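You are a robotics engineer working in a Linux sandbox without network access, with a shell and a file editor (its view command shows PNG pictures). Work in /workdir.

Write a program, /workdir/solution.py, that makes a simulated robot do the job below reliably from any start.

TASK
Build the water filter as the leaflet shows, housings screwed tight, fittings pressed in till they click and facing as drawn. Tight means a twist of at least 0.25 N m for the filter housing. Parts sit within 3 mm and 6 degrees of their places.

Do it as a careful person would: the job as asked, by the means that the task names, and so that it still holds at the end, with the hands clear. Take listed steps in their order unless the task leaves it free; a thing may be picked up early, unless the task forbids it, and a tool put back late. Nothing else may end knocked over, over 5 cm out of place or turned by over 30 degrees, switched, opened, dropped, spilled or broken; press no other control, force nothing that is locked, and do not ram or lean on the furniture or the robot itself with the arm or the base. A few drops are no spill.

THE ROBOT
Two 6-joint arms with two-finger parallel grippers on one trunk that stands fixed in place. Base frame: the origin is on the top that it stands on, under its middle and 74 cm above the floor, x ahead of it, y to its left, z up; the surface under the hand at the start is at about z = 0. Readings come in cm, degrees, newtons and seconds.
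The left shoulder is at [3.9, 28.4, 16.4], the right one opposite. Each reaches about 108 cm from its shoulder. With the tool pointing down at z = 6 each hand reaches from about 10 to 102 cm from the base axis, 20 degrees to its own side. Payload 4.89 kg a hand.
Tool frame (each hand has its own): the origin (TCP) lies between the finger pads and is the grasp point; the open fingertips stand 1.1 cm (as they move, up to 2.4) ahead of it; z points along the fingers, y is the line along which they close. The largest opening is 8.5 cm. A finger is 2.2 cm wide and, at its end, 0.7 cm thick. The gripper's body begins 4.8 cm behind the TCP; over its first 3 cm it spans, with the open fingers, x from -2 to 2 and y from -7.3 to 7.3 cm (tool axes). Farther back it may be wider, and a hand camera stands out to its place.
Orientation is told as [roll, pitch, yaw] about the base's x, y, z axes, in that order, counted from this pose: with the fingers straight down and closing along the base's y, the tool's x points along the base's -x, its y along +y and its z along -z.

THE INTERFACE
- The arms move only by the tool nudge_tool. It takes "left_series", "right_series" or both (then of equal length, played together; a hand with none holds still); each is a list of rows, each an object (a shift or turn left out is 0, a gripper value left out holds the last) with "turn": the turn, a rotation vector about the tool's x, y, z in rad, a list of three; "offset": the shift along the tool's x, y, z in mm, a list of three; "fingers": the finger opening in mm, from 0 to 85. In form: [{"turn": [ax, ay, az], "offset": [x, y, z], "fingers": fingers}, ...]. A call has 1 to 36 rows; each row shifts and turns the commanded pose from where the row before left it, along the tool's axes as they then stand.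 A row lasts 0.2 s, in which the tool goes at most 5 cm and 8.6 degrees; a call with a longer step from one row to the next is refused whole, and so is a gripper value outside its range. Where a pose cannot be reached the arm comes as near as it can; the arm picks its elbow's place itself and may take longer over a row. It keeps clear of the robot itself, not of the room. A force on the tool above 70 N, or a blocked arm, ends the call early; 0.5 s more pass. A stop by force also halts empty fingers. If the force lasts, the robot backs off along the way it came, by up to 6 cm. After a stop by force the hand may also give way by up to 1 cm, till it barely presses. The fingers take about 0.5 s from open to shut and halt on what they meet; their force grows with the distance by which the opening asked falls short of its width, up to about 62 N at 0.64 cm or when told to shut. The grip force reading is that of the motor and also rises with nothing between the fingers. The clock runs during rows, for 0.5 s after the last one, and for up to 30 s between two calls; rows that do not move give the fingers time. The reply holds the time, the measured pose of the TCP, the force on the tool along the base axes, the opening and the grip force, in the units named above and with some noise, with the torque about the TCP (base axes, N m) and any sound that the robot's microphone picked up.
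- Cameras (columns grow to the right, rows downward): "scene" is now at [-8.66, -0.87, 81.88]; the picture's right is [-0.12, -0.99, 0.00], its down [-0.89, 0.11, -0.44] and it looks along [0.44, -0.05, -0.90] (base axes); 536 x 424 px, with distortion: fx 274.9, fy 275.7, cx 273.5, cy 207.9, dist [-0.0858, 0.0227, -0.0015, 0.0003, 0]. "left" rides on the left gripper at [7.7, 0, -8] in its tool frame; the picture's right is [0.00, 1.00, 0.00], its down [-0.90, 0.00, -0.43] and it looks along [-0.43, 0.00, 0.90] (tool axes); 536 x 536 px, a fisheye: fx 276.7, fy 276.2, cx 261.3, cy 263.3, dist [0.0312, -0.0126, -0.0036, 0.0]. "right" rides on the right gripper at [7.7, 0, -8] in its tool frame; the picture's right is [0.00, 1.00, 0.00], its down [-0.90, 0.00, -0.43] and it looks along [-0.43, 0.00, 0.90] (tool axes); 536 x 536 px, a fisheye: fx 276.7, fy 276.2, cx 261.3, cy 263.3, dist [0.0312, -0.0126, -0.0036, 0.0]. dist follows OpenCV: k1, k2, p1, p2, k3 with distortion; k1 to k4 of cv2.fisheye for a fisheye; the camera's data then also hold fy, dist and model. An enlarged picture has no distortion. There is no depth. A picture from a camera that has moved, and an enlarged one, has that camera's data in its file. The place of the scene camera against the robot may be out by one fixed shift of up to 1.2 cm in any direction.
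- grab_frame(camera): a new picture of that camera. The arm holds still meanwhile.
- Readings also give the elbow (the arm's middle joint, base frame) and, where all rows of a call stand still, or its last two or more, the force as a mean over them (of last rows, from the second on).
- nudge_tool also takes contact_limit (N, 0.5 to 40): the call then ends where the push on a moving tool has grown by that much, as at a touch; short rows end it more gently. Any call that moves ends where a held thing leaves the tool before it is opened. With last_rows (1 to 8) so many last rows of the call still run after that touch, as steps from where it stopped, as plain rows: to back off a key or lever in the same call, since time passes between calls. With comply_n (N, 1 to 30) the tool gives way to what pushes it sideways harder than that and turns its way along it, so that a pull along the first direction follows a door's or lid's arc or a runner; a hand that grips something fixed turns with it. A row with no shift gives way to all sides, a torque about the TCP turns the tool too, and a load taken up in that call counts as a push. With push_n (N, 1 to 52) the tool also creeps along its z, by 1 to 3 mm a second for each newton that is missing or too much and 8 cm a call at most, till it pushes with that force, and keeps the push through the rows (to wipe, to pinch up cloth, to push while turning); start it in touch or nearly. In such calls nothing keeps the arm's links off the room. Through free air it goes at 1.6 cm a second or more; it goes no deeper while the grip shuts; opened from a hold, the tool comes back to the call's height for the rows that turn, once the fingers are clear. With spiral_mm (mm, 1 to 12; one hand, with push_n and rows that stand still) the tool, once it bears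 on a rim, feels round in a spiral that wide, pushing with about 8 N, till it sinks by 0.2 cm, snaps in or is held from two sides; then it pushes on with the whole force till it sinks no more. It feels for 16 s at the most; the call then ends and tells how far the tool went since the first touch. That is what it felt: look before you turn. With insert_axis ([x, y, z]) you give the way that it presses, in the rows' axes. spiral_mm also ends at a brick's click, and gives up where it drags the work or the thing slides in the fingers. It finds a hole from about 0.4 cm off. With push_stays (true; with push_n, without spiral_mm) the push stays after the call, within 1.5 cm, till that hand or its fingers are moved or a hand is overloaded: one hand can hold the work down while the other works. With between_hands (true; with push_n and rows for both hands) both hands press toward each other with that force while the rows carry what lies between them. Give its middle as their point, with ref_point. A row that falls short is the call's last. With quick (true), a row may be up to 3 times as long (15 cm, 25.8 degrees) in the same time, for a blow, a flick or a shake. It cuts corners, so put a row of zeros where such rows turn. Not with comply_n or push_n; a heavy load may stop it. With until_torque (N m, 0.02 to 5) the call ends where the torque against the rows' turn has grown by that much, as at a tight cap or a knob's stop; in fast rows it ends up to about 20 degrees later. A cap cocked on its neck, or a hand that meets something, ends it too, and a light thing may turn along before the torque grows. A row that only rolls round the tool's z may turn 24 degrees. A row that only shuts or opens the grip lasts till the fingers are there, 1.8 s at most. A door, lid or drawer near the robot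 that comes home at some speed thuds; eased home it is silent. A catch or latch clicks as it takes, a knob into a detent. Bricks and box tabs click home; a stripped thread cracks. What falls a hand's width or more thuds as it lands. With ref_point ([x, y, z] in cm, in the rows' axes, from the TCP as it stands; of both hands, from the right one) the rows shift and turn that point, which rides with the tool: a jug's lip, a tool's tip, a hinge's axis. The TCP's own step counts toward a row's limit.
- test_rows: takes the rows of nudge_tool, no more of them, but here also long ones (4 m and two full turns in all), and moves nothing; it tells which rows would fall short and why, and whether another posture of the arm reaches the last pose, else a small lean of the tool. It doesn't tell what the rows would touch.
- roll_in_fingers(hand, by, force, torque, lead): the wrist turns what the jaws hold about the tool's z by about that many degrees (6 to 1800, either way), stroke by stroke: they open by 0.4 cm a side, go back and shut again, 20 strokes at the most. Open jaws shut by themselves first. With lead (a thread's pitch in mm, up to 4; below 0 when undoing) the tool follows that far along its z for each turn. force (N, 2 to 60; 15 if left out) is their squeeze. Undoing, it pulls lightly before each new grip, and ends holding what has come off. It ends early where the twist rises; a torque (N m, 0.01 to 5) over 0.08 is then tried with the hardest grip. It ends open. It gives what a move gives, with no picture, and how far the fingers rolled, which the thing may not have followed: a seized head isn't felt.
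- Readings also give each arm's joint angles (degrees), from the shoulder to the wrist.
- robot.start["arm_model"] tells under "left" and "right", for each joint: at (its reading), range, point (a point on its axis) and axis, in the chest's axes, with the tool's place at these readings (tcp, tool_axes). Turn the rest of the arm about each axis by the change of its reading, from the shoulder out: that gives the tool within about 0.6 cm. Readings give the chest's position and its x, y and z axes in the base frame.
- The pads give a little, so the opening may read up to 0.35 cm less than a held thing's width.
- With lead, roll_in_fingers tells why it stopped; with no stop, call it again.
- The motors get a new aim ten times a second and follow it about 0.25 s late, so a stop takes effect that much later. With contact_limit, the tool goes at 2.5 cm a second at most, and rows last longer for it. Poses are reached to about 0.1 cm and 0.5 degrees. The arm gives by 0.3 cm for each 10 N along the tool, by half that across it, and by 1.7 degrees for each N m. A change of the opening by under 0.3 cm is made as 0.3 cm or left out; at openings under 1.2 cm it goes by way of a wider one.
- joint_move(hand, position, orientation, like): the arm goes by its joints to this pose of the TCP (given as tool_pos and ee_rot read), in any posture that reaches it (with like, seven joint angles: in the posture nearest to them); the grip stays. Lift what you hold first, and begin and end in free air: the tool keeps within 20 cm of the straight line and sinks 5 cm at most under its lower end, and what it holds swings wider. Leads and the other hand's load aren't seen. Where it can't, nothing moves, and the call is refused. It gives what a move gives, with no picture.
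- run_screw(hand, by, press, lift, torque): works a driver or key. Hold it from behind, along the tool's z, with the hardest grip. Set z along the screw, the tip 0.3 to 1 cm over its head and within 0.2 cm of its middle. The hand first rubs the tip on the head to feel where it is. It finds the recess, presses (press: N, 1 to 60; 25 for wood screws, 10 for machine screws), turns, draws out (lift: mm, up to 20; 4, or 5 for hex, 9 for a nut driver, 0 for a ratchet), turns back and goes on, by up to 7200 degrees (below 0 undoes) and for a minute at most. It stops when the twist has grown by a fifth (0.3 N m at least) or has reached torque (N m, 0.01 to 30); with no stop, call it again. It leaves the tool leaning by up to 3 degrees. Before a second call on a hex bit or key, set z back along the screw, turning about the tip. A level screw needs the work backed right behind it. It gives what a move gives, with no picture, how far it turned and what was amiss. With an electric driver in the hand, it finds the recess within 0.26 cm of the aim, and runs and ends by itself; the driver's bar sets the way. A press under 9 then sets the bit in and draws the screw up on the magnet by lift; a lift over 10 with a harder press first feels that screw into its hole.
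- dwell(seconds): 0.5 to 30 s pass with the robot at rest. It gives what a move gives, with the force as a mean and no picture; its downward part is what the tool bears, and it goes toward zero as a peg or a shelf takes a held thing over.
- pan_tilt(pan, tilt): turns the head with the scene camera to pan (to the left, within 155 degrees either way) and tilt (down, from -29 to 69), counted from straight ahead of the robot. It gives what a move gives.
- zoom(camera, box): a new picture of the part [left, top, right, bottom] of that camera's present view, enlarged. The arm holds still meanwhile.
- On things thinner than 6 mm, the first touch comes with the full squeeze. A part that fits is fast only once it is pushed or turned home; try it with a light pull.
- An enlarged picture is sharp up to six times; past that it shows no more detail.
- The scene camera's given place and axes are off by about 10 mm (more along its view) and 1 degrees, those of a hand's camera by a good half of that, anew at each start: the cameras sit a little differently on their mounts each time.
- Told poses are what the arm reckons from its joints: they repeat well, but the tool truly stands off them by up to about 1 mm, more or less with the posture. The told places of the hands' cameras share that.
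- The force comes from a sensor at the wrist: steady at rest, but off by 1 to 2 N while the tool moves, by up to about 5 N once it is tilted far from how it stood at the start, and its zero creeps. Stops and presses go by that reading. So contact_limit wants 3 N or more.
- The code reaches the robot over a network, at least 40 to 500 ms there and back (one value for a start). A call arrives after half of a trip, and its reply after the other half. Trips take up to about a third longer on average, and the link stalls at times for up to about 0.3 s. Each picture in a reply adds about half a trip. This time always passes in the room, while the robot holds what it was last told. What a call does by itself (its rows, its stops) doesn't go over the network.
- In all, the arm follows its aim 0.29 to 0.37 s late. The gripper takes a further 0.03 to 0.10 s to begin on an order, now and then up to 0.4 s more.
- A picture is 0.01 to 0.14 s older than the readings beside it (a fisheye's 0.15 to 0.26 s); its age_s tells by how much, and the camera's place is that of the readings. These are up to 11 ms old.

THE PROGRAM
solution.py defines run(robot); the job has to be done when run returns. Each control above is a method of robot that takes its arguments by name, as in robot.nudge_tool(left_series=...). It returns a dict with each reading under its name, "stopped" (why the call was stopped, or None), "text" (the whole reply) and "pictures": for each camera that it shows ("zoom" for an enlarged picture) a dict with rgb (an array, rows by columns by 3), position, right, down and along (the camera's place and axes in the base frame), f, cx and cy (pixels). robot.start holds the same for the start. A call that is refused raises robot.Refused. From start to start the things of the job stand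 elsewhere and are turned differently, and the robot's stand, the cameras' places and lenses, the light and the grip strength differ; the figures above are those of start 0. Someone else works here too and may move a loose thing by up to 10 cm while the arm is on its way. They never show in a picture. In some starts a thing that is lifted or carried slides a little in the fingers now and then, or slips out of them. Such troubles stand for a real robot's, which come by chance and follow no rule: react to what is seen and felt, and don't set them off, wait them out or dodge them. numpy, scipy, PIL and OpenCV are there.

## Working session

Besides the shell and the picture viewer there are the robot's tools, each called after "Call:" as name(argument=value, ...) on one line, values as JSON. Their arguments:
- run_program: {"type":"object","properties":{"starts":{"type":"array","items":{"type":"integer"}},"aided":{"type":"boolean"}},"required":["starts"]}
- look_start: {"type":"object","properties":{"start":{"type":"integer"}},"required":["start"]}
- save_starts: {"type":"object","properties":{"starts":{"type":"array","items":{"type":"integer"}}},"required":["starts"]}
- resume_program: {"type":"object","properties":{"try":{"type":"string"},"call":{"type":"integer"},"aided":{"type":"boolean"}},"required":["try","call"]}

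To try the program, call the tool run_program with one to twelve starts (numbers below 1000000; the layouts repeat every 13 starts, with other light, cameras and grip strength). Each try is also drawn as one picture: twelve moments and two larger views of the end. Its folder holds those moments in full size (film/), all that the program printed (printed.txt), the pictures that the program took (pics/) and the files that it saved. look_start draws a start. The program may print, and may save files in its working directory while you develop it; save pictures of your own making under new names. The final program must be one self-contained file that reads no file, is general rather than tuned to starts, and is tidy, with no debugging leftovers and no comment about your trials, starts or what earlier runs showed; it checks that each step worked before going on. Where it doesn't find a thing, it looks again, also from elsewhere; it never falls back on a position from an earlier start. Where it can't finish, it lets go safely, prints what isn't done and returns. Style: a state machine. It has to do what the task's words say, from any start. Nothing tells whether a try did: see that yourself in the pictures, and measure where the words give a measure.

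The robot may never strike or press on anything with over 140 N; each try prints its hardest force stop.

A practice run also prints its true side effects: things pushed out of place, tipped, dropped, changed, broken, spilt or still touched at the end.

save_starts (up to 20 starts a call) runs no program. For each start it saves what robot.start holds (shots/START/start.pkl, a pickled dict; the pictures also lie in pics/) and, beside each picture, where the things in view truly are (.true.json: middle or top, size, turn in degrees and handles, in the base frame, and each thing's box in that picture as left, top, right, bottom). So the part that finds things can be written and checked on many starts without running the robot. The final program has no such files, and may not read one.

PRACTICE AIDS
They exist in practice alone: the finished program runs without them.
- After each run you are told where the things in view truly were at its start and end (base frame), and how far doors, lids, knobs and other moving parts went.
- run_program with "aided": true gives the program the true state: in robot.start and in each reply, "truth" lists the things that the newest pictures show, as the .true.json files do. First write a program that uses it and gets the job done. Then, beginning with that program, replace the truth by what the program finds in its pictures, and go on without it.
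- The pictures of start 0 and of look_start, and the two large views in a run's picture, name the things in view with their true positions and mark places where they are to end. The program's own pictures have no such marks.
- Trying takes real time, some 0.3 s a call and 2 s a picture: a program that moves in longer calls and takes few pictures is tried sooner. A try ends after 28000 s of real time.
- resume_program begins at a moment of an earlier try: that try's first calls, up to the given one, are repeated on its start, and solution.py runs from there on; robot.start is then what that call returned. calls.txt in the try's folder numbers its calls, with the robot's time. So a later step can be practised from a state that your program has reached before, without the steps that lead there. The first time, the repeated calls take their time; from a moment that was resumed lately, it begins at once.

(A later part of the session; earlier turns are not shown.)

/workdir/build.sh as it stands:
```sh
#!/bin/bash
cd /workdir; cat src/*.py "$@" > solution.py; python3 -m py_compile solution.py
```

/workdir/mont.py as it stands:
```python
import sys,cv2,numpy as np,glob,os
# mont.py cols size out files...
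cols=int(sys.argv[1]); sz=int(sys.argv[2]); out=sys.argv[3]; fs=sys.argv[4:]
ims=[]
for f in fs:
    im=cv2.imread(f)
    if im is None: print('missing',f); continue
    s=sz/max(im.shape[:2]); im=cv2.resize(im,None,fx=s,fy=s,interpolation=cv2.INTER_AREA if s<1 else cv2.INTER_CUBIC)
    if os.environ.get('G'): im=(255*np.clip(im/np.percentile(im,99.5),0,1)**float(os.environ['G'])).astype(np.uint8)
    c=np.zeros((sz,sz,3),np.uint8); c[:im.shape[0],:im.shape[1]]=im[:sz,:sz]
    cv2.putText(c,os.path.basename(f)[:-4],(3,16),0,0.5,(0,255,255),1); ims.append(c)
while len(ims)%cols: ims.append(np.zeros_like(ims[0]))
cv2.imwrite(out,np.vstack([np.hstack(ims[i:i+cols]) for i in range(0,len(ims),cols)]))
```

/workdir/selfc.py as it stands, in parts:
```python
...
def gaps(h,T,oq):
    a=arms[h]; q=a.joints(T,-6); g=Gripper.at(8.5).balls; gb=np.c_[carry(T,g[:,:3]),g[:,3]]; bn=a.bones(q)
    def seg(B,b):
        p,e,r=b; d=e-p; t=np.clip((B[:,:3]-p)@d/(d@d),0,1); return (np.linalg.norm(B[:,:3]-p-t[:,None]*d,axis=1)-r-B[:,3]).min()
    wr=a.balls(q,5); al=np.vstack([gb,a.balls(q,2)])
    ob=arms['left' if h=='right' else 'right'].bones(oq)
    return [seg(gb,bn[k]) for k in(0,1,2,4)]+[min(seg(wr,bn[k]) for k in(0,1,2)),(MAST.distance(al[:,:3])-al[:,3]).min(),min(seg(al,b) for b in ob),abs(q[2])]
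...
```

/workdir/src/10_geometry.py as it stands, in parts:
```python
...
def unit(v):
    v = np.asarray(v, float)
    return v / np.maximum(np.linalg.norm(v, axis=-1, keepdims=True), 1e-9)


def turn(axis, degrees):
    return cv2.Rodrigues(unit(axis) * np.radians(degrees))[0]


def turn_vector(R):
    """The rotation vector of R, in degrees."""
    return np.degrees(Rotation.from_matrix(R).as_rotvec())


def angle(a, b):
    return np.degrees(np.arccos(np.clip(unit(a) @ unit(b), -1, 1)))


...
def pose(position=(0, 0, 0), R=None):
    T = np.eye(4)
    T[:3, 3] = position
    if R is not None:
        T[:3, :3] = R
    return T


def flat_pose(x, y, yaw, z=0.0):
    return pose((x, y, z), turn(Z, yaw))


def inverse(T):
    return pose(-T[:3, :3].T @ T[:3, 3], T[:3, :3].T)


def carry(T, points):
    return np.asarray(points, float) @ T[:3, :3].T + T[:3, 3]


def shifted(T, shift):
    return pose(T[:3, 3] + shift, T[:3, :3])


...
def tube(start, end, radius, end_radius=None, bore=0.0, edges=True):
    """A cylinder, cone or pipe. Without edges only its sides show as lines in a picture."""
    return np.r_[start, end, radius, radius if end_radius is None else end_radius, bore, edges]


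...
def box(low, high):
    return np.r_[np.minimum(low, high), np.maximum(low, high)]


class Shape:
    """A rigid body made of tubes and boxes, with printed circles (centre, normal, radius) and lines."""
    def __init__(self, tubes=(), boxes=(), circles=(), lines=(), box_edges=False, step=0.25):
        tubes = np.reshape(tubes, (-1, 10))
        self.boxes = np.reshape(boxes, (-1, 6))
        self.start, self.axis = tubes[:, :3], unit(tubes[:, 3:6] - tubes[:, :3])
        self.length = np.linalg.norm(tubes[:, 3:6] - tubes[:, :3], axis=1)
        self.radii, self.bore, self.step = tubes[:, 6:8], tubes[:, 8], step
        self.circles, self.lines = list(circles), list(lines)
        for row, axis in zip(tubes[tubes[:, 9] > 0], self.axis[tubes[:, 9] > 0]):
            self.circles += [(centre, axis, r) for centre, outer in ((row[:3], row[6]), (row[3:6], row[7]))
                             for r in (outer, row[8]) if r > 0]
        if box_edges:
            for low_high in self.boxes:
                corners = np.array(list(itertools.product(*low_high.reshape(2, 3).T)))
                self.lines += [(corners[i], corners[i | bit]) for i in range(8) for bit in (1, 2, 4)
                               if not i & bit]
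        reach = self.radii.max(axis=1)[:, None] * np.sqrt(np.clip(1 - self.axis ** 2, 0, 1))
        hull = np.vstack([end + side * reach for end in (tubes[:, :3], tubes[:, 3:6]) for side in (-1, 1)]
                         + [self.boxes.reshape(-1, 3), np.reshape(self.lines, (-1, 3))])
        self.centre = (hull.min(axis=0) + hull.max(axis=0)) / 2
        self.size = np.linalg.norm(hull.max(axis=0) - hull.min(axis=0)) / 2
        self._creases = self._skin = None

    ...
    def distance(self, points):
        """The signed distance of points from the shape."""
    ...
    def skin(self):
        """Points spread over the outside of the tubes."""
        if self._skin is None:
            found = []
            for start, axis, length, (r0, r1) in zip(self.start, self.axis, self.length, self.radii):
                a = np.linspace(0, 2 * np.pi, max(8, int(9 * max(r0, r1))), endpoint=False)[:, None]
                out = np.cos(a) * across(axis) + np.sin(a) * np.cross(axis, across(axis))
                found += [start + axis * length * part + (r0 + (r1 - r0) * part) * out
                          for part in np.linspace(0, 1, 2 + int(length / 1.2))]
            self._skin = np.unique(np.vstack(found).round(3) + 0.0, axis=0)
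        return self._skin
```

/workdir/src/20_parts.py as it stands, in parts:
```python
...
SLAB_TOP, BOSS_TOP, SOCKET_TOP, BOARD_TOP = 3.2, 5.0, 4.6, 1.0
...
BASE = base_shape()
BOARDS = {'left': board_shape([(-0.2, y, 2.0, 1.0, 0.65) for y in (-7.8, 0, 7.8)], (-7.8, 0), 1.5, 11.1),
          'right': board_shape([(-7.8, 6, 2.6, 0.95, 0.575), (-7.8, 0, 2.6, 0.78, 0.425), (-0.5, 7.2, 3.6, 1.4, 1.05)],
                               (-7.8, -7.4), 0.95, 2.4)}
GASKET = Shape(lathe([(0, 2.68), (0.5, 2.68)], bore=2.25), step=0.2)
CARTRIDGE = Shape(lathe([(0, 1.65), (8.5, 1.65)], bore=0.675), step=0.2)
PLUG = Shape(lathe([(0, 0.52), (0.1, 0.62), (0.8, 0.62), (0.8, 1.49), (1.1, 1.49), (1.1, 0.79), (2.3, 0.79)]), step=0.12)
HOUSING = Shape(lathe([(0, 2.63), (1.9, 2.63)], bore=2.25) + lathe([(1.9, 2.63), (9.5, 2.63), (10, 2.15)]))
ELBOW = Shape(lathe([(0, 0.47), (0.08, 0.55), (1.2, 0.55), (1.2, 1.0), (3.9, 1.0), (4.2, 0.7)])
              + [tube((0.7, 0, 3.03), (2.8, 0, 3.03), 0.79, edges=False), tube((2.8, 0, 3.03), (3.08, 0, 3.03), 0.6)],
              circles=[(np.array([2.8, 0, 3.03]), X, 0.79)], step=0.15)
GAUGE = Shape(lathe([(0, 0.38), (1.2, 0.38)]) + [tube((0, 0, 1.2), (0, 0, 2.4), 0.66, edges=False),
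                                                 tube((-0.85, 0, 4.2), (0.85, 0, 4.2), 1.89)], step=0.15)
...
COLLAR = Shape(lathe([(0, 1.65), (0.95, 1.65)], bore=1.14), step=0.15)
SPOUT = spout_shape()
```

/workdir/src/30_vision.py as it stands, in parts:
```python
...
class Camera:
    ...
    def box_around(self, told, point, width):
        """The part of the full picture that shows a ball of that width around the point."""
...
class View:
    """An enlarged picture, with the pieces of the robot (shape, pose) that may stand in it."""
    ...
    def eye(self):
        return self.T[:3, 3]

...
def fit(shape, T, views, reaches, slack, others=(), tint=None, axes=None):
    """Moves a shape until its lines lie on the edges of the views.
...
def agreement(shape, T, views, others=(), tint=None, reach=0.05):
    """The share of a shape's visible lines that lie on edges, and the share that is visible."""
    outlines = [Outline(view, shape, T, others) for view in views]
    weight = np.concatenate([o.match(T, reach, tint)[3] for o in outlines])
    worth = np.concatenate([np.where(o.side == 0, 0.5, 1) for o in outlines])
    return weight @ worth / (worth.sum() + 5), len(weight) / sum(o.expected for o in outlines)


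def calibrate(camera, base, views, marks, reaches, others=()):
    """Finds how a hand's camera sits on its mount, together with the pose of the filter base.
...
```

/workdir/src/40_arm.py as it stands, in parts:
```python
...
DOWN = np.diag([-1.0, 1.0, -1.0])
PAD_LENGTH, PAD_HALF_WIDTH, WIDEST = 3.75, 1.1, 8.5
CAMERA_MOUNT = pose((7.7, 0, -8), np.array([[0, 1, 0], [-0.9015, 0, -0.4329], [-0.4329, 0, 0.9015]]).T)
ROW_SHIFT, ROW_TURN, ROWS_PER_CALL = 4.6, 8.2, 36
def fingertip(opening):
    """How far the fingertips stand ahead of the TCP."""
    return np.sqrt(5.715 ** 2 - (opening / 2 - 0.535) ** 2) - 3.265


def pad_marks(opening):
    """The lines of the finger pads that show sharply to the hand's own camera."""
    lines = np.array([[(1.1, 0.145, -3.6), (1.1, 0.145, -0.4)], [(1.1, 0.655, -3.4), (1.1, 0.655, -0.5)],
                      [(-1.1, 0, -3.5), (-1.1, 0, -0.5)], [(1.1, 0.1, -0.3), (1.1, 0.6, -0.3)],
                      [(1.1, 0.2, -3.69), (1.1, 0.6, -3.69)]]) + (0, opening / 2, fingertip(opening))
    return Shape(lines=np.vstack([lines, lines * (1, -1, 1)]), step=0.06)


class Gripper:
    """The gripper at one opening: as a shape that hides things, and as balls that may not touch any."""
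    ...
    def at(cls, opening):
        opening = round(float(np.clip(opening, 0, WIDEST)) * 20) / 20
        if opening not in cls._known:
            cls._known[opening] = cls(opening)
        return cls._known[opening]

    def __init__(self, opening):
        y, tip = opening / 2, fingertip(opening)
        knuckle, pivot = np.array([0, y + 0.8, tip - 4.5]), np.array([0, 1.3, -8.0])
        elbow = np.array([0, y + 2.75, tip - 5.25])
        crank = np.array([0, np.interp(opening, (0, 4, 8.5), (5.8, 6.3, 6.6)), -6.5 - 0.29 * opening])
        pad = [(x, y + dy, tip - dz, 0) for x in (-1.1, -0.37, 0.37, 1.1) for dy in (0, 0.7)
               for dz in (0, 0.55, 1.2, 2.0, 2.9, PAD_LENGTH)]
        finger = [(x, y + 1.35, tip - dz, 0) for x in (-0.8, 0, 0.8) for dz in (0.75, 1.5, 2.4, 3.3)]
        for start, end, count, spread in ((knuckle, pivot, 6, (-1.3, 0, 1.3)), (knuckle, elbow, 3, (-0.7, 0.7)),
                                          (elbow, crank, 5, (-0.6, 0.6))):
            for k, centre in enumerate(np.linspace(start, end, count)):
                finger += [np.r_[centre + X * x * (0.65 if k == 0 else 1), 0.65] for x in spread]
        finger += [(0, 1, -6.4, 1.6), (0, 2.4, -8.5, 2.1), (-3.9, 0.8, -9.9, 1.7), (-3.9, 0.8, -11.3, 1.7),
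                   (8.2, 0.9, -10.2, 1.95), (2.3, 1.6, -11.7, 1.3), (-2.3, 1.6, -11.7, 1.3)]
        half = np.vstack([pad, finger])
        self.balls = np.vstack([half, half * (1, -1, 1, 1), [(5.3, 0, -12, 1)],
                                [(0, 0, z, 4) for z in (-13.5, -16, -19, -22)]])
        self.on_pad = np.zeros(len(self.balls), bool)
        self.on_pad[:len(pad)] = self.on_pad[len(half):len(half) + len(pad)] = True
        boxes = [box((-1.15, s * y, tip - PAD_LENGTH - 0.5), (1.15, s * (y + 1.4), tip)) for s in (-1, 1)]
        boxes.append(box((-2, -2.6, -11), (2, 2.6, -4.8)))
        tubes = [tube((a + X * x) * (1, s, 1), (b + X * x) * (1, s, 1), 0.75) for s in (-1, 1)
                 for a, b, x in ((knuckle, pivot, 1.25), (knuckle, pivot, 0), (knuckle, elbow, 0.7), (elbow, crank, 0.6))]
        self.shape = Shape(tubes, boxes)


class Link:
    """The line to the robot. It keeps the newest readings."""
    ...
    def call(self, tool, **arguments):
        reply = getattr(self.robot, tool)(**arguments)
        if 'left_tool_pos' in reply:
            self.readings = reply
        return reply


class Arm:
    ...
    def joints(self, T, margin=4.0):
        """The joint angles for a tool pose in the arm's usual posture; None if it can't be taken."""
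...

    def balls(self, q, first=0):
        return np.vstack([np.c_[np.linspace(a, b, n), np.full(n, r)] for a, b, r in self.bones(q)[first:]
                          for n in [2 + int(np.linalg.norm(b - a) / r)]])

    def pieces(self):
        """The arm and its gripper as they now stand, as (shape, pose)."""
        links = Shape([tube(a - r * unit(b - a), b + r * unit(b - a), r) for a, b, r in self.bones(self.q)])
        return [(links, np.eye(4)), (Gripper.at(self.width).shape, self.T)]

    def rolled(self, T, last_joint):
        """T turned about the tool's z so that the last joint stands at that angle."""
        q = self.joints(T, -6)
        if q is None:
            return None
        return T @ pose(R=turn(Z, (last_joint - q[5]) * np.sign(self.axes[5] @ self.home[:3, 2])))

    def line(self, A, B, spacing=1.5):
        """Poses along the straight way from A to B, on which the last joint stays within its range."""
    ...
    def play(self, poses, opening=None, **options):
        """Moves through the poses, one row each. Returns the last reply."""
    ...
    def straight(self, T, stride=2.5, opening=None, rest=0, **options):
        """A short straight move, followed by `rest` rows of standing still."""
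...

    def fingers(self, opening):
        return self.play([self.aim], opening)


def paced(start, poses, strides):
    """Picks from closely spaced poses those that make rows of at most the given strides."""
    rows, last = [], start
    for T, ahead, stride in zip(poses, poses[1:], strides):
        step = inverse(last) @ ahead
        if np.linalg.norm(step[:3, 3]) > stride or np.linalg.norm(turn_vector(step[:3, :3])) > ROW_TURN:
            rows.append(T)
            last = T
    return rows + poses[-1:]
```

```bash
cd /workdir; python3 - <<'E'
s=open('src/10_geometry.py').read()
s=s.replace('''        self.centre = (hull.min(axis=0) + hull.max(axis=0)) / 2
        self.size = np.linalg.norm(hull.max(axis=0) - hull.min(axis=0)) / 2
''','''        self.centre, self.extent = (hull.min(axis=0) + hull.max(axis=0)) / 2, np.ptp(hull, axis=0) / 2
        self.size = np.linalg.norm(self.extent)
''')
s+='''def gaps(balls, bodies, cap=4.0):
    """How far each ball (x, y, z, radius) keeps from the table and from the bodies (shape, pose)."""
    flat = balls.reshape(-1, 4)
    best = np.minimum(flat[:, 2] - flat[:, 3], cap)
    for shape, T in bodies:
        local = carry(inverse(T), flat[:, :3])
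        near = np.flatnonzero((np.abs(local - shape.centre) - shape.extent).max(axis=1) - flat[:, 3] < best)
        if len(near):
            best[near] = np.minimum(best[near], shape.distance(local[near]) - flat[near, 3])
    return best.reshape(balls.shape[:-1])


def posed(balls, poses):
    """The balls at each of the poses."""
    poses = np.asarray(poses)
    centres = balls[:, :3] @ poses[:, :3, :3].transpose(0, 2, 1) + poses[:, None, :3, 3]
    return np.concatenate([centres, np.broadcast_to(balls[:, 3:], centres.shape[:2] + (1,))], axis=2)


'''
s=s.replace("        return self._skin\n\n\n\ndef gaps","        return self._skin\n\n\ndef gaps")
s=s.replace('"""Points spread over the outside of the tubes."""','"""Points spread over the outside of the tubes, as balls of no size."""').replace("self._skin = np.unique(np.vstack(found).round(3) + 0.0, axis=0)","self._skin = np.pad(np.unique(np.vstack(found).round(3) + 0.0, axis=0), ((0, 0), (0, 1)))")
open('src/10_geometry.py','w').write(s)
s=open('src/40_arm.py').read()
s=s.replace('''    def fingers(self, opening):''','''    def settle(self, T):
        """Moves to a pose close by, and makes up for what the readings show to be left over."""
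        self.straight(T, rest=1)
        for _ in range(2):
            error = inverse(self.T) @ T
            if np.linalg.norm(error[:3, 3]) < 0.05 and np.linalg.norm(turn_vector(error[:3, :3])) < 0.3:
                break
            self.aim = self.T
            self.straight(T, rest=1)

    def fingers(self, opening):''')
open('src/40_arm.py','w').write(s)
E
cat > src/50_motion.py <<'E'
# ------------------------------------------------------------------------ moving among things

MAST = Shape([tube((0, 0, 0), (0, 0, 5), 5.0), tube((-3.5, 0, 10), (-11, 0, 80), 3.0)], [box((-8, -2.5, 4), (3, 2.5, 13))])
WAY_MARGIN, LINK_MARGIN = 1.3, 2.0


class Trouble(Exception):
    """A step did not go as planned."""


class World:
    """What is known about the table: the filter base, the boards, the parts, and the room around."""

    def __init__(self):
        self.base, self.boards, self.things, self.room = None, {}, [], []

    def bodies(self, *without):
        fixed = [(BOARDS[side], T) for side, T in self.boards.items()] + [(BASE, self.base)]
        return fixed + [(thing.kind.shape, thing.T) for thing in self.things if thing not in without]


class Hand(Arm):
    """An arm that finds its own way among the things, with or without a load."""

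    def __init__(self, link, side, world):
        super().__init__(link, side)
        self.world, self.other = world, None
        self.held, self.grip = None, None

    def link_gaps(self, poses):
        """How far the arm keeps from the room and the robot at each pose; None if one can't be taken."""
        hull, links, own = Gripper.at(WIDEST).hull, [], []
        for T, gripper in zip(poses, posed(hull, poses)):
            q = self.joints(T)
            if q is None:
                return None
            bones = self.bones(q)
            links.append(np.vstack([bone_balls(bones[2:]), gripper]))
            own.append(min(bone_gap(gripper, bones[:3] + bones[4:5]), bone_gap(bone_balls(bones[5:]), bones[:3])))
        links = np.array(links)
        links_only = gaps(links[:, :-len(hull)], self.world.bodies(self.held)).min(axis=1)
        links[..., 2] += 50
        room = [(shape, shifted(T, 50 * Z)) for shape, T in self.world.room + [(MAST, np.eye(4))] + self.other.solids()]
        return np.minimum(np.minimum(own, links_only), gaps(links, room).min(axis=1))

    def can_take(self, poses):
        found = self.link_gaps(poses)
        return found is not None and found.min() >= LINK_MARGIN

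    def tool_gaps(self, poses, opening, load=None, without=()):
        """How far the gripper and its load (thing, pose in the tool's frame) keep from the things."""
        balls = Gripper.at(opening).balls
        if load is not None:
            balls, without = np.vstack([balls, posed(load[0].kind.shape.skin(), [load[1]])[0]]), (*without, load[0])
        return gaps(posed(balls, poses), self.world.bodies(*without) + self.world.room).min(axis=1)

    def routes(self, A, B, opening, load=None):
        """Clear ways from A to B, the low ones first, each as the poses of its rows."""
        ends = self.tool_gaps([A, B], opening, load)
        link_ends = self.link_gaps([A, B])
        link_need = min(LINK_MARGIN, link_ends.min() - 0.3) if link_ends is not None else LINK_MARGIN
        low, high = sorted((A[2, 3], B[2, 3]))
        heights = [h for h in np.r_[np.arange(low + 3, high, 4), high + np.array([0, 2.5, 5, 8, 12, 16, 21, 27])] if h < 50]
        vias = [[]] + [[shifted(T, Z * (h - T[2, 3])) for T in (A, B) if T[2, 3] < h] for h in heights]
        for h in (max(high, 24), max(high, 34), 42):
            rise = [shifted(T, Z * max(h - T[2, 3], 0)) for T in (A, B)]
            vias += [[rise[0]] + [shifted(T, X * (x - T[0, 3])) for T in rise] + [rise[1]] for x in (32, 40)]
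            vias += [[shifted(T, Z * 5), shifted(T, (X * 8 + Z * 5))] if T is A else [shifted(T, X * 8 + Z * 5)]
                     for T in (A, B) if h == 42]
        for via in vias:
            stops = [A] + via + [B]
            legs = [self.line(a, b) for a, b in zip(stops, stops[1:])]
            if any(leg is None for leg in legs):
                continue
            poses = sum(legs, [])
            places = np.array(poses)[:, :3, 3]
            need = np.minimum(WAY_MARGIN, np.minimum(*(gap - 0.1 + 0.2 * np.linalg.norm(places - T[:3, 3], axis=1)
                                                       for gap, T in zip(ends, (A, B)))))
            free = self.tool_gaps(poses, opening, load)
            if (free < need).any():
                continue
            links = self.link_gaps(poses)
            if links is not None and links.min() >= link_need:
                strides = np.clip(1.3 * np.minimum(free, links + 0.5), 1.5, ROW_SHIFT)
                rows, start = [], A
                for leg in legs:
                    rows += paced(start, leg, strides[:len(leg)])
                    start, strides = leg[-1], strides[len(leg):]
                yield rows

    def route(self, A, B, opening, load=None):
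        return next(self.routes(A, B, opening, load), None)

    def travel(self, T, opening=None, rest=1):
        """Goes to T by a clear way. Returns False, without moving, if there is none."""
        load = (self.held, self.grip) if self.held else None
        for rows in itertools.islice(self.routes(self.aim, T, max(opening or 0, self.width), load), 4):
            probe = [rows[k] for k in np.unique(np.linspace(0, len(rows) - 1, ROWS_PER_CALL).round().astype(int))]
            if 'fall short' not in self.link.call('test_rows', **{self.side + '_series': self.rows(probe)})['text']:
                self.expect_free(self.play(rows + [T] * rest, opening))
                return True
        return False

    @staticmethod
    def expect_free(reply):
        if reply['stopped'] or 'out of reach' in reply['text']:
            raise Trouble(f"the move ended early ({reply['stopped'] or 'out of reach'})")


E
python3 - <<'E'
s=open('/workdir/src/40_arm.py').read()
i=s.index("    def balls(self, q, first=0):"); j=s.index("    def rolled(")
s=s[:i]+'''    def pieces(self):
        """The arm and its gripper as they now stand, as (shape, pose)."""
        links = Shape([tube(a - r * unit(b - a), b + r * unit(b - a), r) for a, b, r in self.bones(self.q)])
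        return [(links, np.eye(4)), (Gripper.at(self.width).shape, self.T)]

    def solids(self):
        """The arm and a generous cover of its gripper, which the other arm has to keep clear of."""
        return self.pieces()[:1] + [(Shape([tube((2, 0, -24), (2, 0, 4), 10)]), self.T)]

'''+s[j:]
s=s.replace('''def paced(''','''def bone_balls(bones):
    return np.vstack([np.c_[np.linspace(a, b, n), np.full(n, r)] for a, b, r in bones
                      for n in [2 + int(np.linalg.norm(b - a) / r + 0.01)]])


def bone_gap(balls, bones):
    """The least distance between balls and bones."""
    start, end, radius = (np.array(v) for v in zip(*bones))
    span, sight = end - start, balls[:, None, :3] - start
    part = np.clip((sight * span).sum(axis=2) / (span * span).sum(axis=1), 0, 1)
    return (np.linalg.norm(sight - part[..., None] * span, axis=2) - radius - balls[:, 3:]).min()


def paced(''')
s=s.replace('''        self.on_pad = np.zeros''','''        self.hull = self.balls[(self.balls[:, 3] > 1) | (np.arange(len(self.balls)) % 3 == 0)]
        self.on_pad = np.zeros''')
open('/workdir/src/40_arm.py','w').write(s)
s=open('/workdir/src/50_motion.py').read()
s=s.replace('''        links[..., 2] += 50
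        room = [(shape, shifted(T, 50 * Z)) for shape, T in self.world.room + [(MAST, np.eye(4))] + self.other.solids()]
        return np.minimum(np.minimum(own, links_only), gaps(links, room).min(axis=1))
''','''        room = gaps(links, self.world.room + [(MAST, np.eye(4))] + self.other.solids(), table=False).min(axis=1)
        return np.minimum(np.minimum(own, links_only), room)
''')
s=s.replace('''            vias += [[shifted(T, Z * 5), shifted(T, (X * 8 + Z * 5))] if T is A else [shifted(T, X * 8 + Z * 5)]
                     for T in (A, B) if h == 42]
''','')
open('/workdir/src/50_motion.py','w').write(s)
s=open('/workdir/src/10_geometry.py').read()
s=s.replace("def gaps(balls, bodies, cap=4.0):","def gaps(balls, bodies, cap=4.0, table=True):").replace("best = np.minimum(flat[:, 2] - flat[:, 3], cap)","best = np.minimum(flat[:, 2] - flat[:, 3] if table else np.full(len(flat), cap), cap)")
open('/workdir/src/10_geometry.py','w').write(s)
E
tail -5 src/10_geometry.py | cat -A | tail -4 | cut -c1-50; grep -n "def gaps" -B4 src/10_geometry.py
cat > exp/d2.py <<'E'

import pickle,time,types
np.set_printoptions(suppress=True,precision=2,linewidth=170)
def show(T): return '%s tilt %.1f yaw %.1f'%(T[:3,3].round(2),angle(T[:3,2],Z),np.degrees(np.arctan2(T[1,0],T[0,0])))
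def tool_down(yaw): return turn(Z,yaw)@DOWN
def extra(r): return ' | '.join(l for l in r['text'].split('\n') if l and not l.split(':')[0].strip().startswith(('left_','right_','time_s','chest','head','left joints','right joints')))[:420]
def brief(r,h): return 'z%.2f F%s T%s w%.2f g%.0f %s'%(r[h+'_tool_pos'][2],np.array(r[h+'_force']),np.array(r[h+'_wrist_torque']),r[h+'_grip_width'],r[h+'_grip_force'],extra(r))
class Th:
    def __init__(s,shape,T): s.kind=types.SimpleNamespace(shape=shape); s.T=T
SH=dict(gasket=GASKET,cartridge=CARTRIDGE,plug=PLUG,housing=HOUSING,elbow=ELBOW,gauge=GAUGE,collar=COLLAR,spout=SPOUT)
class Dev:
    def __init__(s,robot,start,state=None):
        st=pickle.load(open('/workdir/shots/%d/start.pkl'%start,'rb')); s.world=World()
        s.link=Link(types.SimpleNamespace(start=st)); s.arms={h:Hand(s.link,h,s.world) for h in('left','right')}; s.link.robot=robot; s.link.readings=robot.start; s.log=[]
        s.S=pickle.load(open(state,'rb')) if state else {}
        for h,a in s.arms.items(): a.aim=a.T; a.opening=a.width; a.camera.fix=s.S.get('fix'+h,np.eye(4)); a.other=s.arms['left' if h=='right' else 'right']
        s.TT=robot.start['truth']; b=s.get('base')[0]; s.world.base=flat_pose(*b['centre'][:2],b['yaw'])
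        for t in s.TT:
            n=t['name'].split()[-1]
            if n in SH: s.world.things.append(Th(SH[n],pose(np.array(t['centre'])-SH[n].centre)) if t.get('tilt',0)<20 else Th(Shape([tube((0,0,0),(0,0,2*t['centre'][2]-1),max(t['size'])/2)]),pose(t['centre'][:2]+[0]))); s.world.things[-1].name=t['name']
        s.world.room=[(Shape(boxes=[box((53,-20,0),(70,30,12)),box((60,-20,0),(75,30,27)),box((-50,58,0),(100,70,100))]),np.eye(4))]
    def get(s,n): return sorted([t for t in s.TT if n in t['name']],key=lambda t:t['centre'][1])
    def thing(s,c): return min(s.world.things,key=lambda t:np.linalg.norm(t.T[:2,3]-c[:2]))
    def go(s,h,T,opening=None,rest=2):
        if not s.arms[h].travel(T,opening,rest): raise Trouble('no way '+show(T))
    def zoom(s,h,P,w,name):
        a=s.arms[h]
        pic=s.link.call('zoom',camera=h,box=a.camera.box_around(a.T@CAMERA_MOUNT,np.array(P,float),w))['pictures']['zoom']
        s.log.append(dict(name=name,hand=h,pic=pic,T={k:b.T for k,b in s.arms.items()},q={k:b.q for k,b in s.arms.items()},w=a.width))
        cv2.imwrite(name+'.png',pic['rgb'][...,::-1])
        return View(a.camera,pic,[p for b in s.arms.values() for p in b.pieces()])
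    def look(s,h,P,dist,az,el,name,w):
        for da in(0,30,-30,60,-60,90,-90,130,-130,180):
            R=turn(Z,az+da+180)@turn(Y,25.65-el)@DOWN; al=R@CAMERA_MOUNT[:3,2]; T=pose(np.array(P)-al*dist-R@CAMERA_MOUNT[:3,3],R)
            if s.arms[h].can_take([T]) and s.arms[h].travel(T,rest=2): return s.zoom(h,P,w,name)
        raise Trouble('no look')
    def calib(s,h):
        B=s.world.base; a=s.arms[h]; c=carry(B,[0,0,4]); a.fingers(5)
        vs=[s.look(h,c+[4,0,0],dist,az,el,f'{h}cal{i}',w) for i,(az,el,dist,w) in enumerate([(180,0,45,40),(100,35,38,38),(260,35,38,38)])]
        s.go(h,pose([28,14*a.outward,32],DOWN)); m=s.zoom(h,carry(a.T,[0,0,.5]),10,h+'pad'); m.robot_pieces=[]
        B=calibrate(a.camera,B,vs,[],[1,.6,.4,.25,.15,.08]); B=calibrate(a.camera,B,vs,[(m,pad_marks(a.width),a.T)],[.12,.08,.05,.04])
        print('calib',h,show(B),a.camera.fix[:3,3],turn_vector(a.camera.fix[:3,:3]),np.array(agreement(BASE,B,vs))); s.S['B'+h]=s.world.base=B; s.S['fix'+h]=a.camera.fix; return B
    def near(s,h,shape,T,name,slack=(.5,.5,.05,1,1,5),tint=None,d=26):
        c=carry(T,shape.centre); vs=[s.look(h,c,d,az,el,f'{name}{i}',2.4*shape.size+2) for i,(az,el) in enumerate(((180,0),(180+40*s.arms[h].outward,20)))]
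        T=fit(shape,T,vs,[.3,.15,.08,.05],slack,tint=tint); print(name,show(T),np.array(agreement(shape,T,vs,tint=tint))); return T
    def inhand(s,h,name,tint=None,slack=(.4,.1,.2,3,6,3)):
        a=s.arms[h]; G=a.grip; shape=a.held.kind.shape; T=a.T@G; v=s.zoom(h,carry(T,shape.centre),2.4*shape.size+2,name)
        T=fit(shape,T,[v],[.2,.1,.05,.04],slack,tint=tint,axes=a.T[:3,:3]); G2=inverse(a.T)@T
        print(name,'shift',G2[:3,3]-G[:3,3],'turn',turn_vector(G2[:3,:3]@G[:3,:3].T),np.array(agreement(shape,T,[v],tint=tint))); a.grip=G2; return G2
    def save(s): pickle.dump(s.log,open('log.pkl','wb')); pickle.dump(s.S,open('S.pkl','wb'))
def err(a,T): e=inverse(T)@a.T; return '%s %s'%(e[:3,3],turn_vector(e[:3,:3]))
def vertical(a,T,z,**k): return a.straight(shifted(T,Z*(z-T[2,3])),**k)
E
cat > exp/e7.py <<'E'
def run(robot):
    d=Dev(robot,0); h='left'; a=d.arms[h]
    d.go('right',pose([40,-42,40],DOWN)); B=d.calib(h)
    for i,(ws,x) in enumerate([((5.1,5.0,4.9,4.7,4.4),-8.5),((4.9,4.7,4.4),0),((4.5,4),8.5)]):
        g=d.get('gasket')[i]; th=d.thing(g['centre']); T=th.T=d.near(h,GASKET,pose(g['centre'][:2]+[1.8]),f'g{i}_',tint=(1,-1,0))
        P=pose([*T[:2,3],1.4+fingertip(5.3)],tool_down(90))
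        d.go(h,shifted(P,Z*4),6.2); print('e',err(a,shifted(P,Z*4)))
        for w in ws:
            a.straight(P,rest=1,opening=6.2); print('e',err(a,P)); a.settle(P); print('e',err(a,P))
            print('close',w,brief(a.fingers(w),h)); print(brief(a.straight(P,rest=3),h)); d.zoom(h,T[:3,3],8,f'gc{i}_{w}'); a.grip=inverse(a.T)@T; a.held=th
            print('lift',brief(vertical(a,P,P[2,3]+2,rest=2),h)); G=d.inhand(h,f'gl{i}_{w}',(1,-1,0))
            if agreement(GASKET,a.T@G,[d.zoom(h,carry(a.T,G[:3,3]),8,'x')],tint=(1,-1,0),reach=.15)[0]>.5: break
        Q=B@pose([x,0,SLAB_TOP]); Pp=pose(Q[:3,3],tool_down(40)); Pp=shifted(Pp,-Pp[:3,:3]@G[:3,3])
        d.go(h,shifted(Pp,Z*3.5)); G=d.inhand(h,f'gh{i}',(1,-1,0))
        Pp=pose(Q[:3,3],tool_down(40)); Pp=shifted(Pp,-Pp[:3,:3]@G[:3,3]); a.settle(shifted(Pp,Z*2.3))
        for z in(1.6,1.2,.8,.45):
            r=vertical(a,Pp,Pp[2,3]+z,rest=2,contact_limit=5); print(z,brief(r,h))
            if r['stopped']: break
        d.zoom(h,Q[:3,3],9,f'gp{i}'); a.fingers(6.4); a.held=None; th.T=Q; vertical(a,Pp,10,rest=2); d.zoom(h,Q[:3,3],9,f'gq{i}')
    d.save()
E
./build.sh exp/d2.py exp/e7.py
```

```text
    centres = balls[:, :3] @ poses[:, :3, :3].tran
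    return np.concatenate([centres, np.broadcast_t
$
$
201-            self._skin = np.pad(np.unique(np.vstack(found).round(3) + 0.0, axis=0), ((0, 0), (0, 1)))
202-        return self._skin
203-
204-
205:def gaps(balls, bodies, cap=4.0, table=True):
```

Call:
run_program(starts=[0], aided=true)

```text
start 0: the program ran to its end; ended at 213 s after 170 calls; force stops 1, the hardest at 114 N; side effects: none; picture: runs/013_start0/film.png
truly, at the start (base frame, cm): water filter base middle [28.4, -3.1, 2.5], turned 160.0 degrees; red gasket middle [29.2, 36.3, 2.1], turned -90.0 degrees; white filter cartridge middle [44.5, 31.3, 5.3], turned 170.0 degrees; blue cartridge plug middle [50.1, 38.8, 1.4], turned 22.0 degrees; red gasket middle [29.2, 28.5, 2.1], turned -90.0 degrees; black filter cartridge middle [35.3, 30.7, 5.3], turned -177.0 degrees; blue cartridge plug middle [36.7, 24.6, 2.2], turned -139.0 degrees; red gasket middle [29.2, 20.7, 2.1], turned -90.0 degrees; green filter cartridge middle [39.7, 36.6, 5.3], turned 101.0 degrees; blue cartridge plug middle [39.3, 18.1, 2.2], turned -30.0 degrees; spout collar middle [29.2, -43.0, 2.3], turned -90.0 degrees; filter housing middle [44.8, -27.1, 6.0], turned -90.0 degrees; filter housing middle [44.8, -35.5, 6.0], turned -90.0 degrees; filter housing middle [46.2, -45.3, 3.7], turned 91.0 degrees; inlet elbow middle [35.5, -22.5, 1.4], turned 94.0 degrees; pressure gauge middle [31.1, -27.9, 1.9], turned 57.0 degrees
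truly, at the end (base frame, cm): water filter base middle [28.4, -3.1, 2.5], turned 160.0 degrees; red gasket middle [29.4, 36.3, 2.1], turned -90.0 degrees; white filter cartridge middle [44.5, 31.3, 5.3], turned 170.0 degrees; blue cartridge plug middle [50.2, 38.8, 1.2], turned 17.0 degrees; red gasket middle [29.2, 28.5, 2.1], turned -90.0 degrees; black filter cartridge middle [36.0, 31.5, 5.3], turned -178.0 degrees; blue cartridge plug middle [36.7, 24.6, 2.2], turned -139.0 degrees; red gasket middle [29.4, 20.7, 2.1], turned -90.0 degrees; green filter cartridge middle [39.7, 36.6, 5.3], turned 101.0 degrees; blue cartridge plug middle [39.3, 18.1, 2.2], turned -30.0 degrees; spout collar middle [29.2, -43.0, 2.3], turned -90.0 degrees; filter housing middle [44.8, -27.1, 6.0], turned -90.0 degrees; filter housing middle [44.8, -35.5, 6.0], turned -90.0 degrees; filter housing middle [46.2, -45.3, 3.7], turned 91.0 degrees; inlet elbow middle [35.5, -22.5, 1.4], turned 94.0 degrees; pressure gauge middle [31.1, -27.9, 1.9], turned 57.0 degrees
 F[-0.1  0.2 -0.4] T[-0.03 -0.03  0.  ] w4.72 g0 stops so far: 1, the hardest at 114 N
gl1_4.7 shift [-0.03 -0.01 -0.01] turn [ 0.18 -0.96 -0.  ] [0.22 0.84]
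e [ 0.02  0.03 -0.05] [ 0.2 -0.1  0.3]
e [-0.06  0.08  0.01] [ 0.2  0.4 -0.2]
close 4.4 z3.44 F[-0.3  0.2 -0.3] T[-0.03 -0.06  0.01] w4.49 g1 stops so far: 1, the hardest at 114 N
z3.43 F[-0.2  0.2 -0.2] T[-0.02 -0.04  0.  ] w4.49 g0 stops so far: 1, the hardest at 114 N
lift z5.45 F[-0.5  0.1 -0.4] T[-0.01 -0.07  0.01] w4.46 g0 stops so far: 1, the hardest at 114 N
gl1_4.4 shift [-0.    0.   -0.02] turn [-0.09 -1.33 -0.  ] [0.23 0.78]
gh1 shift [-0.01 -0.02 -0.  ] turn [ 0.05 -0.76  0.  ] [0.15 0.79]
1.6 z6.97 F[-0.3 -0.3 -0.4] T[-0.02 -0.09  0.  ] w4.46 g0 stops so far: 1, the hardest at 114 N | stopped in row 2 (left hand): the force on the tool changed by as much as was asked; the commanded pose now lies on the row's line, as far along as the tool got
g2_ [29.3  36.35  1.82] tilt 0.3 yaw 0.0 [0.86 1.  ]
e [ 0.04 -0.01 -0.01] [-0.2 -0.2 -0.1]
e [ 0.01  0.03 -0.41] [-0.1 -0.1 -0.1]
e [ 0.01  0.04 -0.42] [-0.  -0.1 -0.1]
close 4.5 z3.86 F[ 0.   0.2 -0.1] T[ 0.   -0.01  0.01] w4.55 g1 stops so far: 1, the hardest at 114 N
z3.86 F[-0.1  0.  -0.2] T[ 0.   -0.02  0.01] w4.65 g2 left hand out of reach, approached as far as the arm can: row 1 (row 1: the arm would meet the robot's body; short by 0.4 cm and 0.0 degrees) | stops so far: 1, the hardest at 114 N
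lift z5.42 F[-0.2 -0.2 -0.6] T[ 0.03 -0.04 -0.02] w4.52 g0 stops so far: 1, the hardest at 114 N
gl2_4.5 shift [0.12 0.   0.02] turn [ 0.08 -0.11  0.  ] [0.22 0.79]
e [ 0.02 -0.03 -0.49] [ 0.  -0.1  0. ]
e [ 0.02 -0.03 -0.5 ] [ 0.  -0.1  0. ]
close 4 z3.94 F[-0.1  0.5  0.9] T[-0.05 -0.07  0.  ] w4.12 g1 stops so far: 1, the hardest at 114 N
z3.90 F[-0.4  0.2  0.4] T[-0.04 -0.05  0.01] w4.09 g2 left hand out of reach, approached as far as the arm can: row 1 (row 1: the arm would meet the robot's body; short by 0.5 cm and 0.0 degrees) | stops so far: 1, the hardest at 114 N
lift z5.41 F[-0.2 -0.1 -0.6] T[ 0.02 -0.03 -0.01] w4.03 g0 stops so far: 1, the hardest at 114 N
gl2_4 shift [0.08 0.02 0.02] turn [-0.14  0.86 -0.  ] [0.24 0.68]
gh2 shift [ 0.02 -0.01  0.  ] turn [-0.07 -0.4  -0.  ] [0.12 0.68]
1.6 z7.26 F[-0.1  0.2  0.9] T[-0.04 -0.05  0.  ] w4.03 g0 stops so far: 1, the hardest at 114 N | stopped in row 2 (left hand): the force on the tool changed by as much as was asked; the commanded pose now lies on the row's line, as far along as the tool got
```

```bash
cd /workdir; R=$(ls -d runs/* | tail -1); head -40 $R/printed.txt | cut -c1-200; G=0.7 python3 mont.py 6 268 v/a.png $R/g[cl]0*.png $R/g[hpq]0.png $R/g[hpq]1.png $R/g[hpq]2.png
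```

```text
calib left [28.55 -2.96  0.  ] tilt 0.0 yaw 159.9 [-0.6   0.21  0.06] [ 0.31 -0.43  0.05] [0.85 0.99]
g0_ [29.26 20.74  1.83] tilt 0.5 yaw -0.0 [0.85 1.  ]
e [-0.08  0.02  0.01] [ 0.2 -0.1 -0.1]
e [-0.07  0.    0.09] [ 0.1 -0.1  0. ]
e [ 0.02  0.02 -0.02] [ 0.2 -0.1  0. ]
close 5.1 z3.46 F[ 0.6  0.3 -0.3] T[-0.03  0.06  0.01] w5.15 g0 
z3.46 F[ 0.4  0.2 -0.5] T[-0.01  0.03  0.01] w5.15 g1 
lift z5.46 F[-0.2  0.1 -0.3] T[-0.01 -0.03 -0.01] w5.12 g0 
gl0_5.1 shift [-0.03  0.   -0.04] turn [ 0.15 -2.25 -0.01] [0.22 0.89]
e [ 0.01  0.02 -0.06] [-0.1 -0.1 -0. ]
e [-0.09  0.    0.03] [-0.1 -0.1 -0. ]
close 5.0 z3.41 F[-0.1 -0.2  0.1] T[ 0.03  0.   -0.01] w5.08 g0 
z3.41 F[-0.3 -0.3  0. ] T[ 0.05 -0.03 -0.01] w5.08 g1 
lift z5.45 F[ 0.2  0.2 -0.2] T[-0.03  0.02 -0.01] w5.05 g0 
gl0_5.0 shift [-0.04 -0.01 -0.01] turn [-0.15 -1.26 -0.01] [0.23 0.89]
e [-0.1   0.06  0.  ] [ 0.1  0.4 -0. ]
e [ 0.05 -0.05  0.02] [ 0.2 -0.1  0. ]
close 4.9 z3.44 F[0.3 0.2 0. ] T[-0.03  0.05  0.  ] w4.95 g1 
z3.43 F[ 0.4  0.1 -0.2] T[-0.02  0.06  0.01] w5.02 g1 
lift z5.51 F[ 0.1  0.1 -0.2] T[-0.02  0.02 -0.01] w4.92 g0 
gl0_4.9 shift [-0.07 -0.03 -0.01] turn [0.07 0.44 0.  ] [0.23 0.88]
e [ 0.06  0.03 -0.04] [-0.1 -0.1 -0. ]
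e [-0.04  0.03 -0.05] [-0.1 -0.1 -0. ]
close 4.7 z3.48 F[0.5 0.  0.1] T[0.   0.07 0.  ] w4.79 g1 
z3.48 F[ 0.6 -0.1 -0.1] T[0.03 0.09 0.01] w4.75 g1 
lift z5.46 F[ 0.2  0.2 -0.5] T[-0.02  0.04  0.01] w4.72 g0 
gl0_4.7 shift [-0.1  -0.01 -0.04] turn [-0.17 -0.8  -0.  ] [0.22 0.84]
e [-0.05  0.01 -0.06] [0.1 0.  0. ]
e [-0.01 -0.1  -0.07] [0.1 0.  0. ]
close 4.4 z3.50 F[ 0.1 -0.2  0.3] T[ 0.04 -0.01  0.  ] w4.46 g1 
z3.50 F[ 0.  -0.3  0.1] T[ 0.06 -0.03  0.  ] w4.49 g1 
lift z5.45 F[ 0.   0.  -0.4] T[ 0.    0.01 -0.01] w4.46 g0 
gl0_4.4 shift [-0.06 -0.   -0.03] turn [-0.24 -1.32 -0.  ] [0.21 0.77]
gh0 shift [ 0.02 -0.   -0.  ] turn [ 0.19 -0.15  0.  ] [0.15 0.77]
1.6 z7.12 F[-0.6  1.   0.5] T[0.01 0.02 0.  ] w4.46 g0 stopped in row 2 (left hand): the force on the tool changed by as much as was asked; the commanded pose now lies on the row's line, as far along 
g1_ [29.27 28.55  1.84] tilt 0.4 yaw 0.0 [0.85 1.  ]
e [-0.03 -0.05  0.03] [0.1 0.  0.2]
e [ 0.07 -0.61 -2.47] [ 8.2  -1.18  0.29]
e [-0.01 -0.2   0.09] [-2.    0.6  -0.09]
close 4.9 z3.37 F[-0.6 -0.1  0.3] T[ 0.02 -0.08  0.01] w5.02 g0 stops so far: 1, the hardest at 114 N
```

View /workdir/v/a.png

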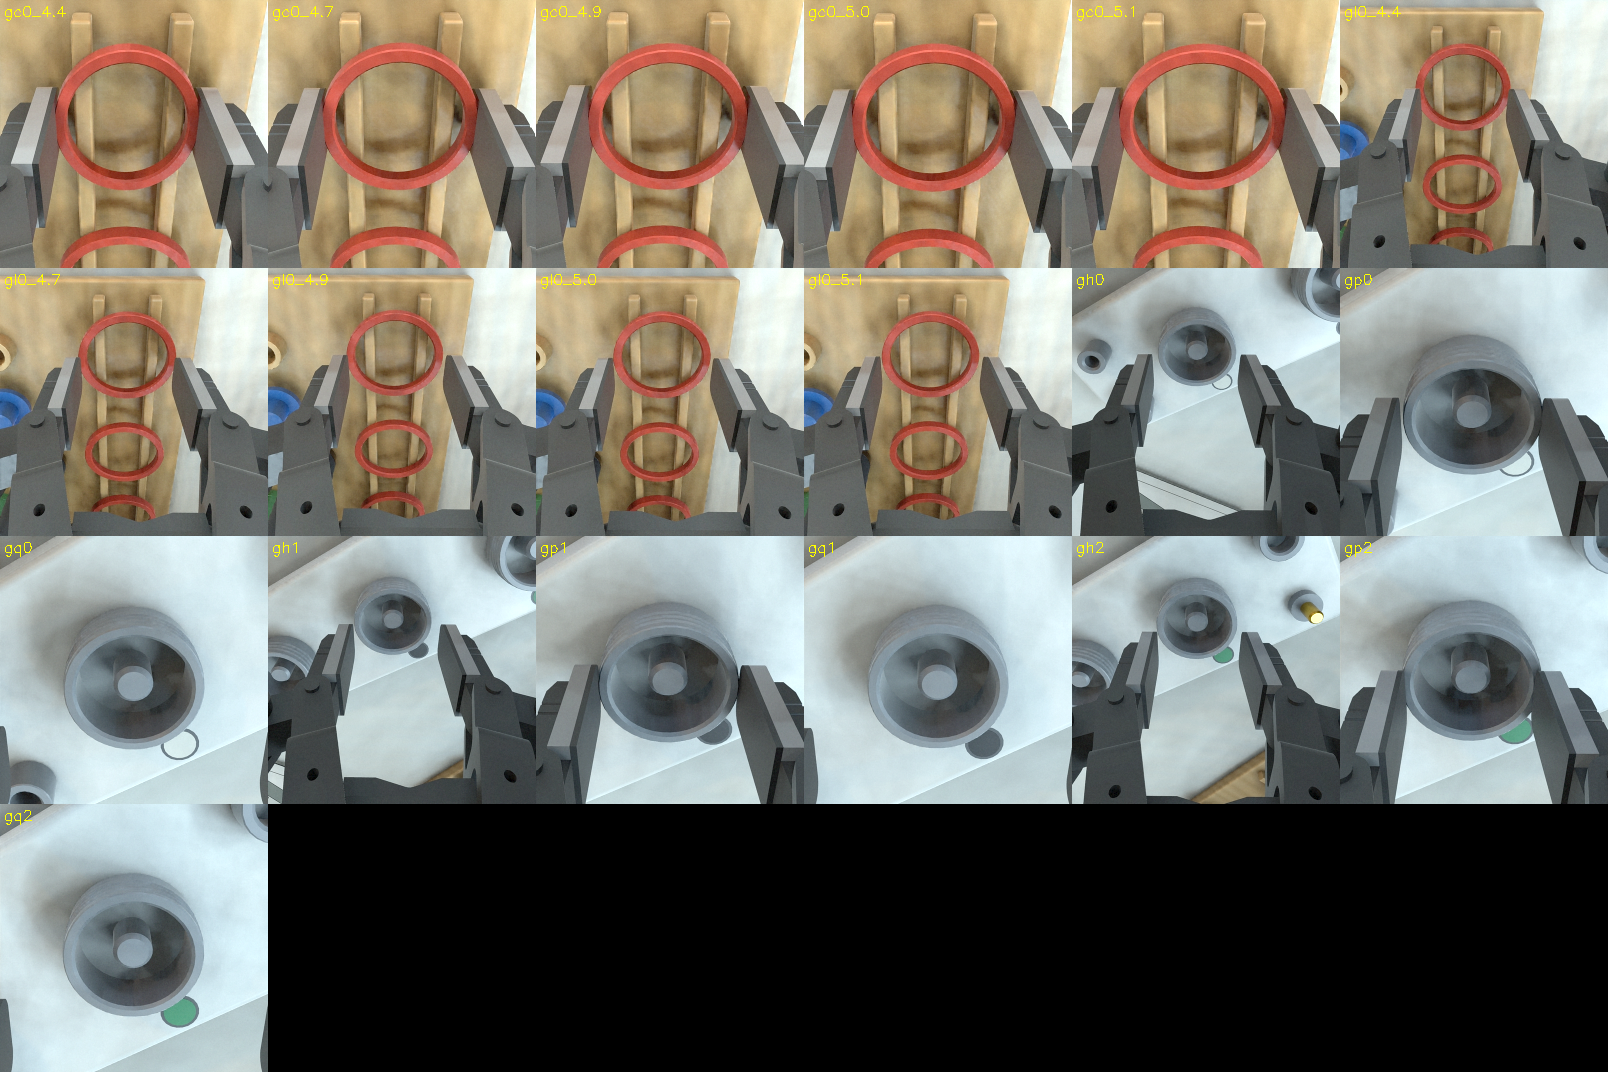

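```bash
cd /workdir
cat > exp/e8.py <<'E'
def run(robot):
    d=Dev(robot,0,'/workdir/runs/013_start0/S.pkl'); h='left'; a=d.arms[h]
    d.go('right',pose([40,-42,40],DOWN)); B=d.S['Bleft']
    g=d.get('gasket')[0]; th=d.thing(g['centre']); T=th.T=pose([29.26,20.74,1.8])
    P=pose([*T[:2,3],1.15+fingertip(4.5)],tool_down(90))
    d.go(h,shifted(P,Z*4),6.2)
    for w in(5.1,4.6,4.0,3.3):
        a.straight(P,rest=1,opening=6.2); a.settle(P)
        print('close',w,brief(a.fingers(w),h)); print(brief(a.straight(P,rest=3),h)); d.zoom(h,T[:3,3],8,f'a{w}_0')
        for k,z in enumerate((.3,1.2)):
            print('lift',brief(vertical(a,P,P[2,3]+z,rest=2,stride=.1),h)); d.zoom(h,T[:3,3]+Z*z,8,f'a{w}_{k+1}')
        vertical(a,P,P[2,3],rest=1,stride=.4); a.fingers(6.2)
    vertical(a,P,8,rest=2)
    v=d.zoom(h,T[:3,3],9,'b'); T=fit(GASKET,T,[v],[.3,.15,.08],(.5,.5,.02,.1,.1,.1),tint=(1,-1,0)); print(show(T))
    P=pose([T[0,3]-2.45,T[1,3],1.85+fingertip(.4)],tool_down(90)); a.straight(shifted(P,Z*2),opening=1.6,rest=1); a.settle(P)
    print('close',brief(a.fingers(0),h)); d.zoom(h,T[:3,3],10,'b0'); print('lift',brief(vertical(a,P,P[2,3]+2,rest=2),h)); d.zoom(h,T[:3,3]+2*Z,10,'b1')
    a.held=th; a.grip=inverse(P)@T; G=d.inhand(h,'b2',(1,-1,0),slack=(.3,.3,.2,6,6,6))
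    Q=B@pose([0,0,BOSS_TOP]); R=tool_down(40); Pp=pose(Q[:3,3]-R@G[:3,3],R)
    d.go(h,shifted(Pp,Z*2)); G=d.inhand(h,'b3',(1,-1,0),slack=(.3,.3,.2,6,6,6)); Pp=pose(Q[:3,3]-R@G[:3,3],R); a.settle(shifted(Pp,Z*.4)); d.zoom(h,Q[:3,3],9,'b4')
    print(Pp[2,3],brief(vertical(a,Pp,Pp[2,3]-.4,stride=.1,contact_limit=4),h)); d.zoom(h,Q[:3,3],9,'b5')
    print(brief(a.fingers(1.4),h)); d.zoom(h,Q[:3,3],9,'b6'); vertical(a,Pp,12,rest=2); d.zoom(h,Q[:3,3],9,'b7')
    d.save()
E
./build.sh exp/d2.py exp/e8.py
```

```text
(no output)
```

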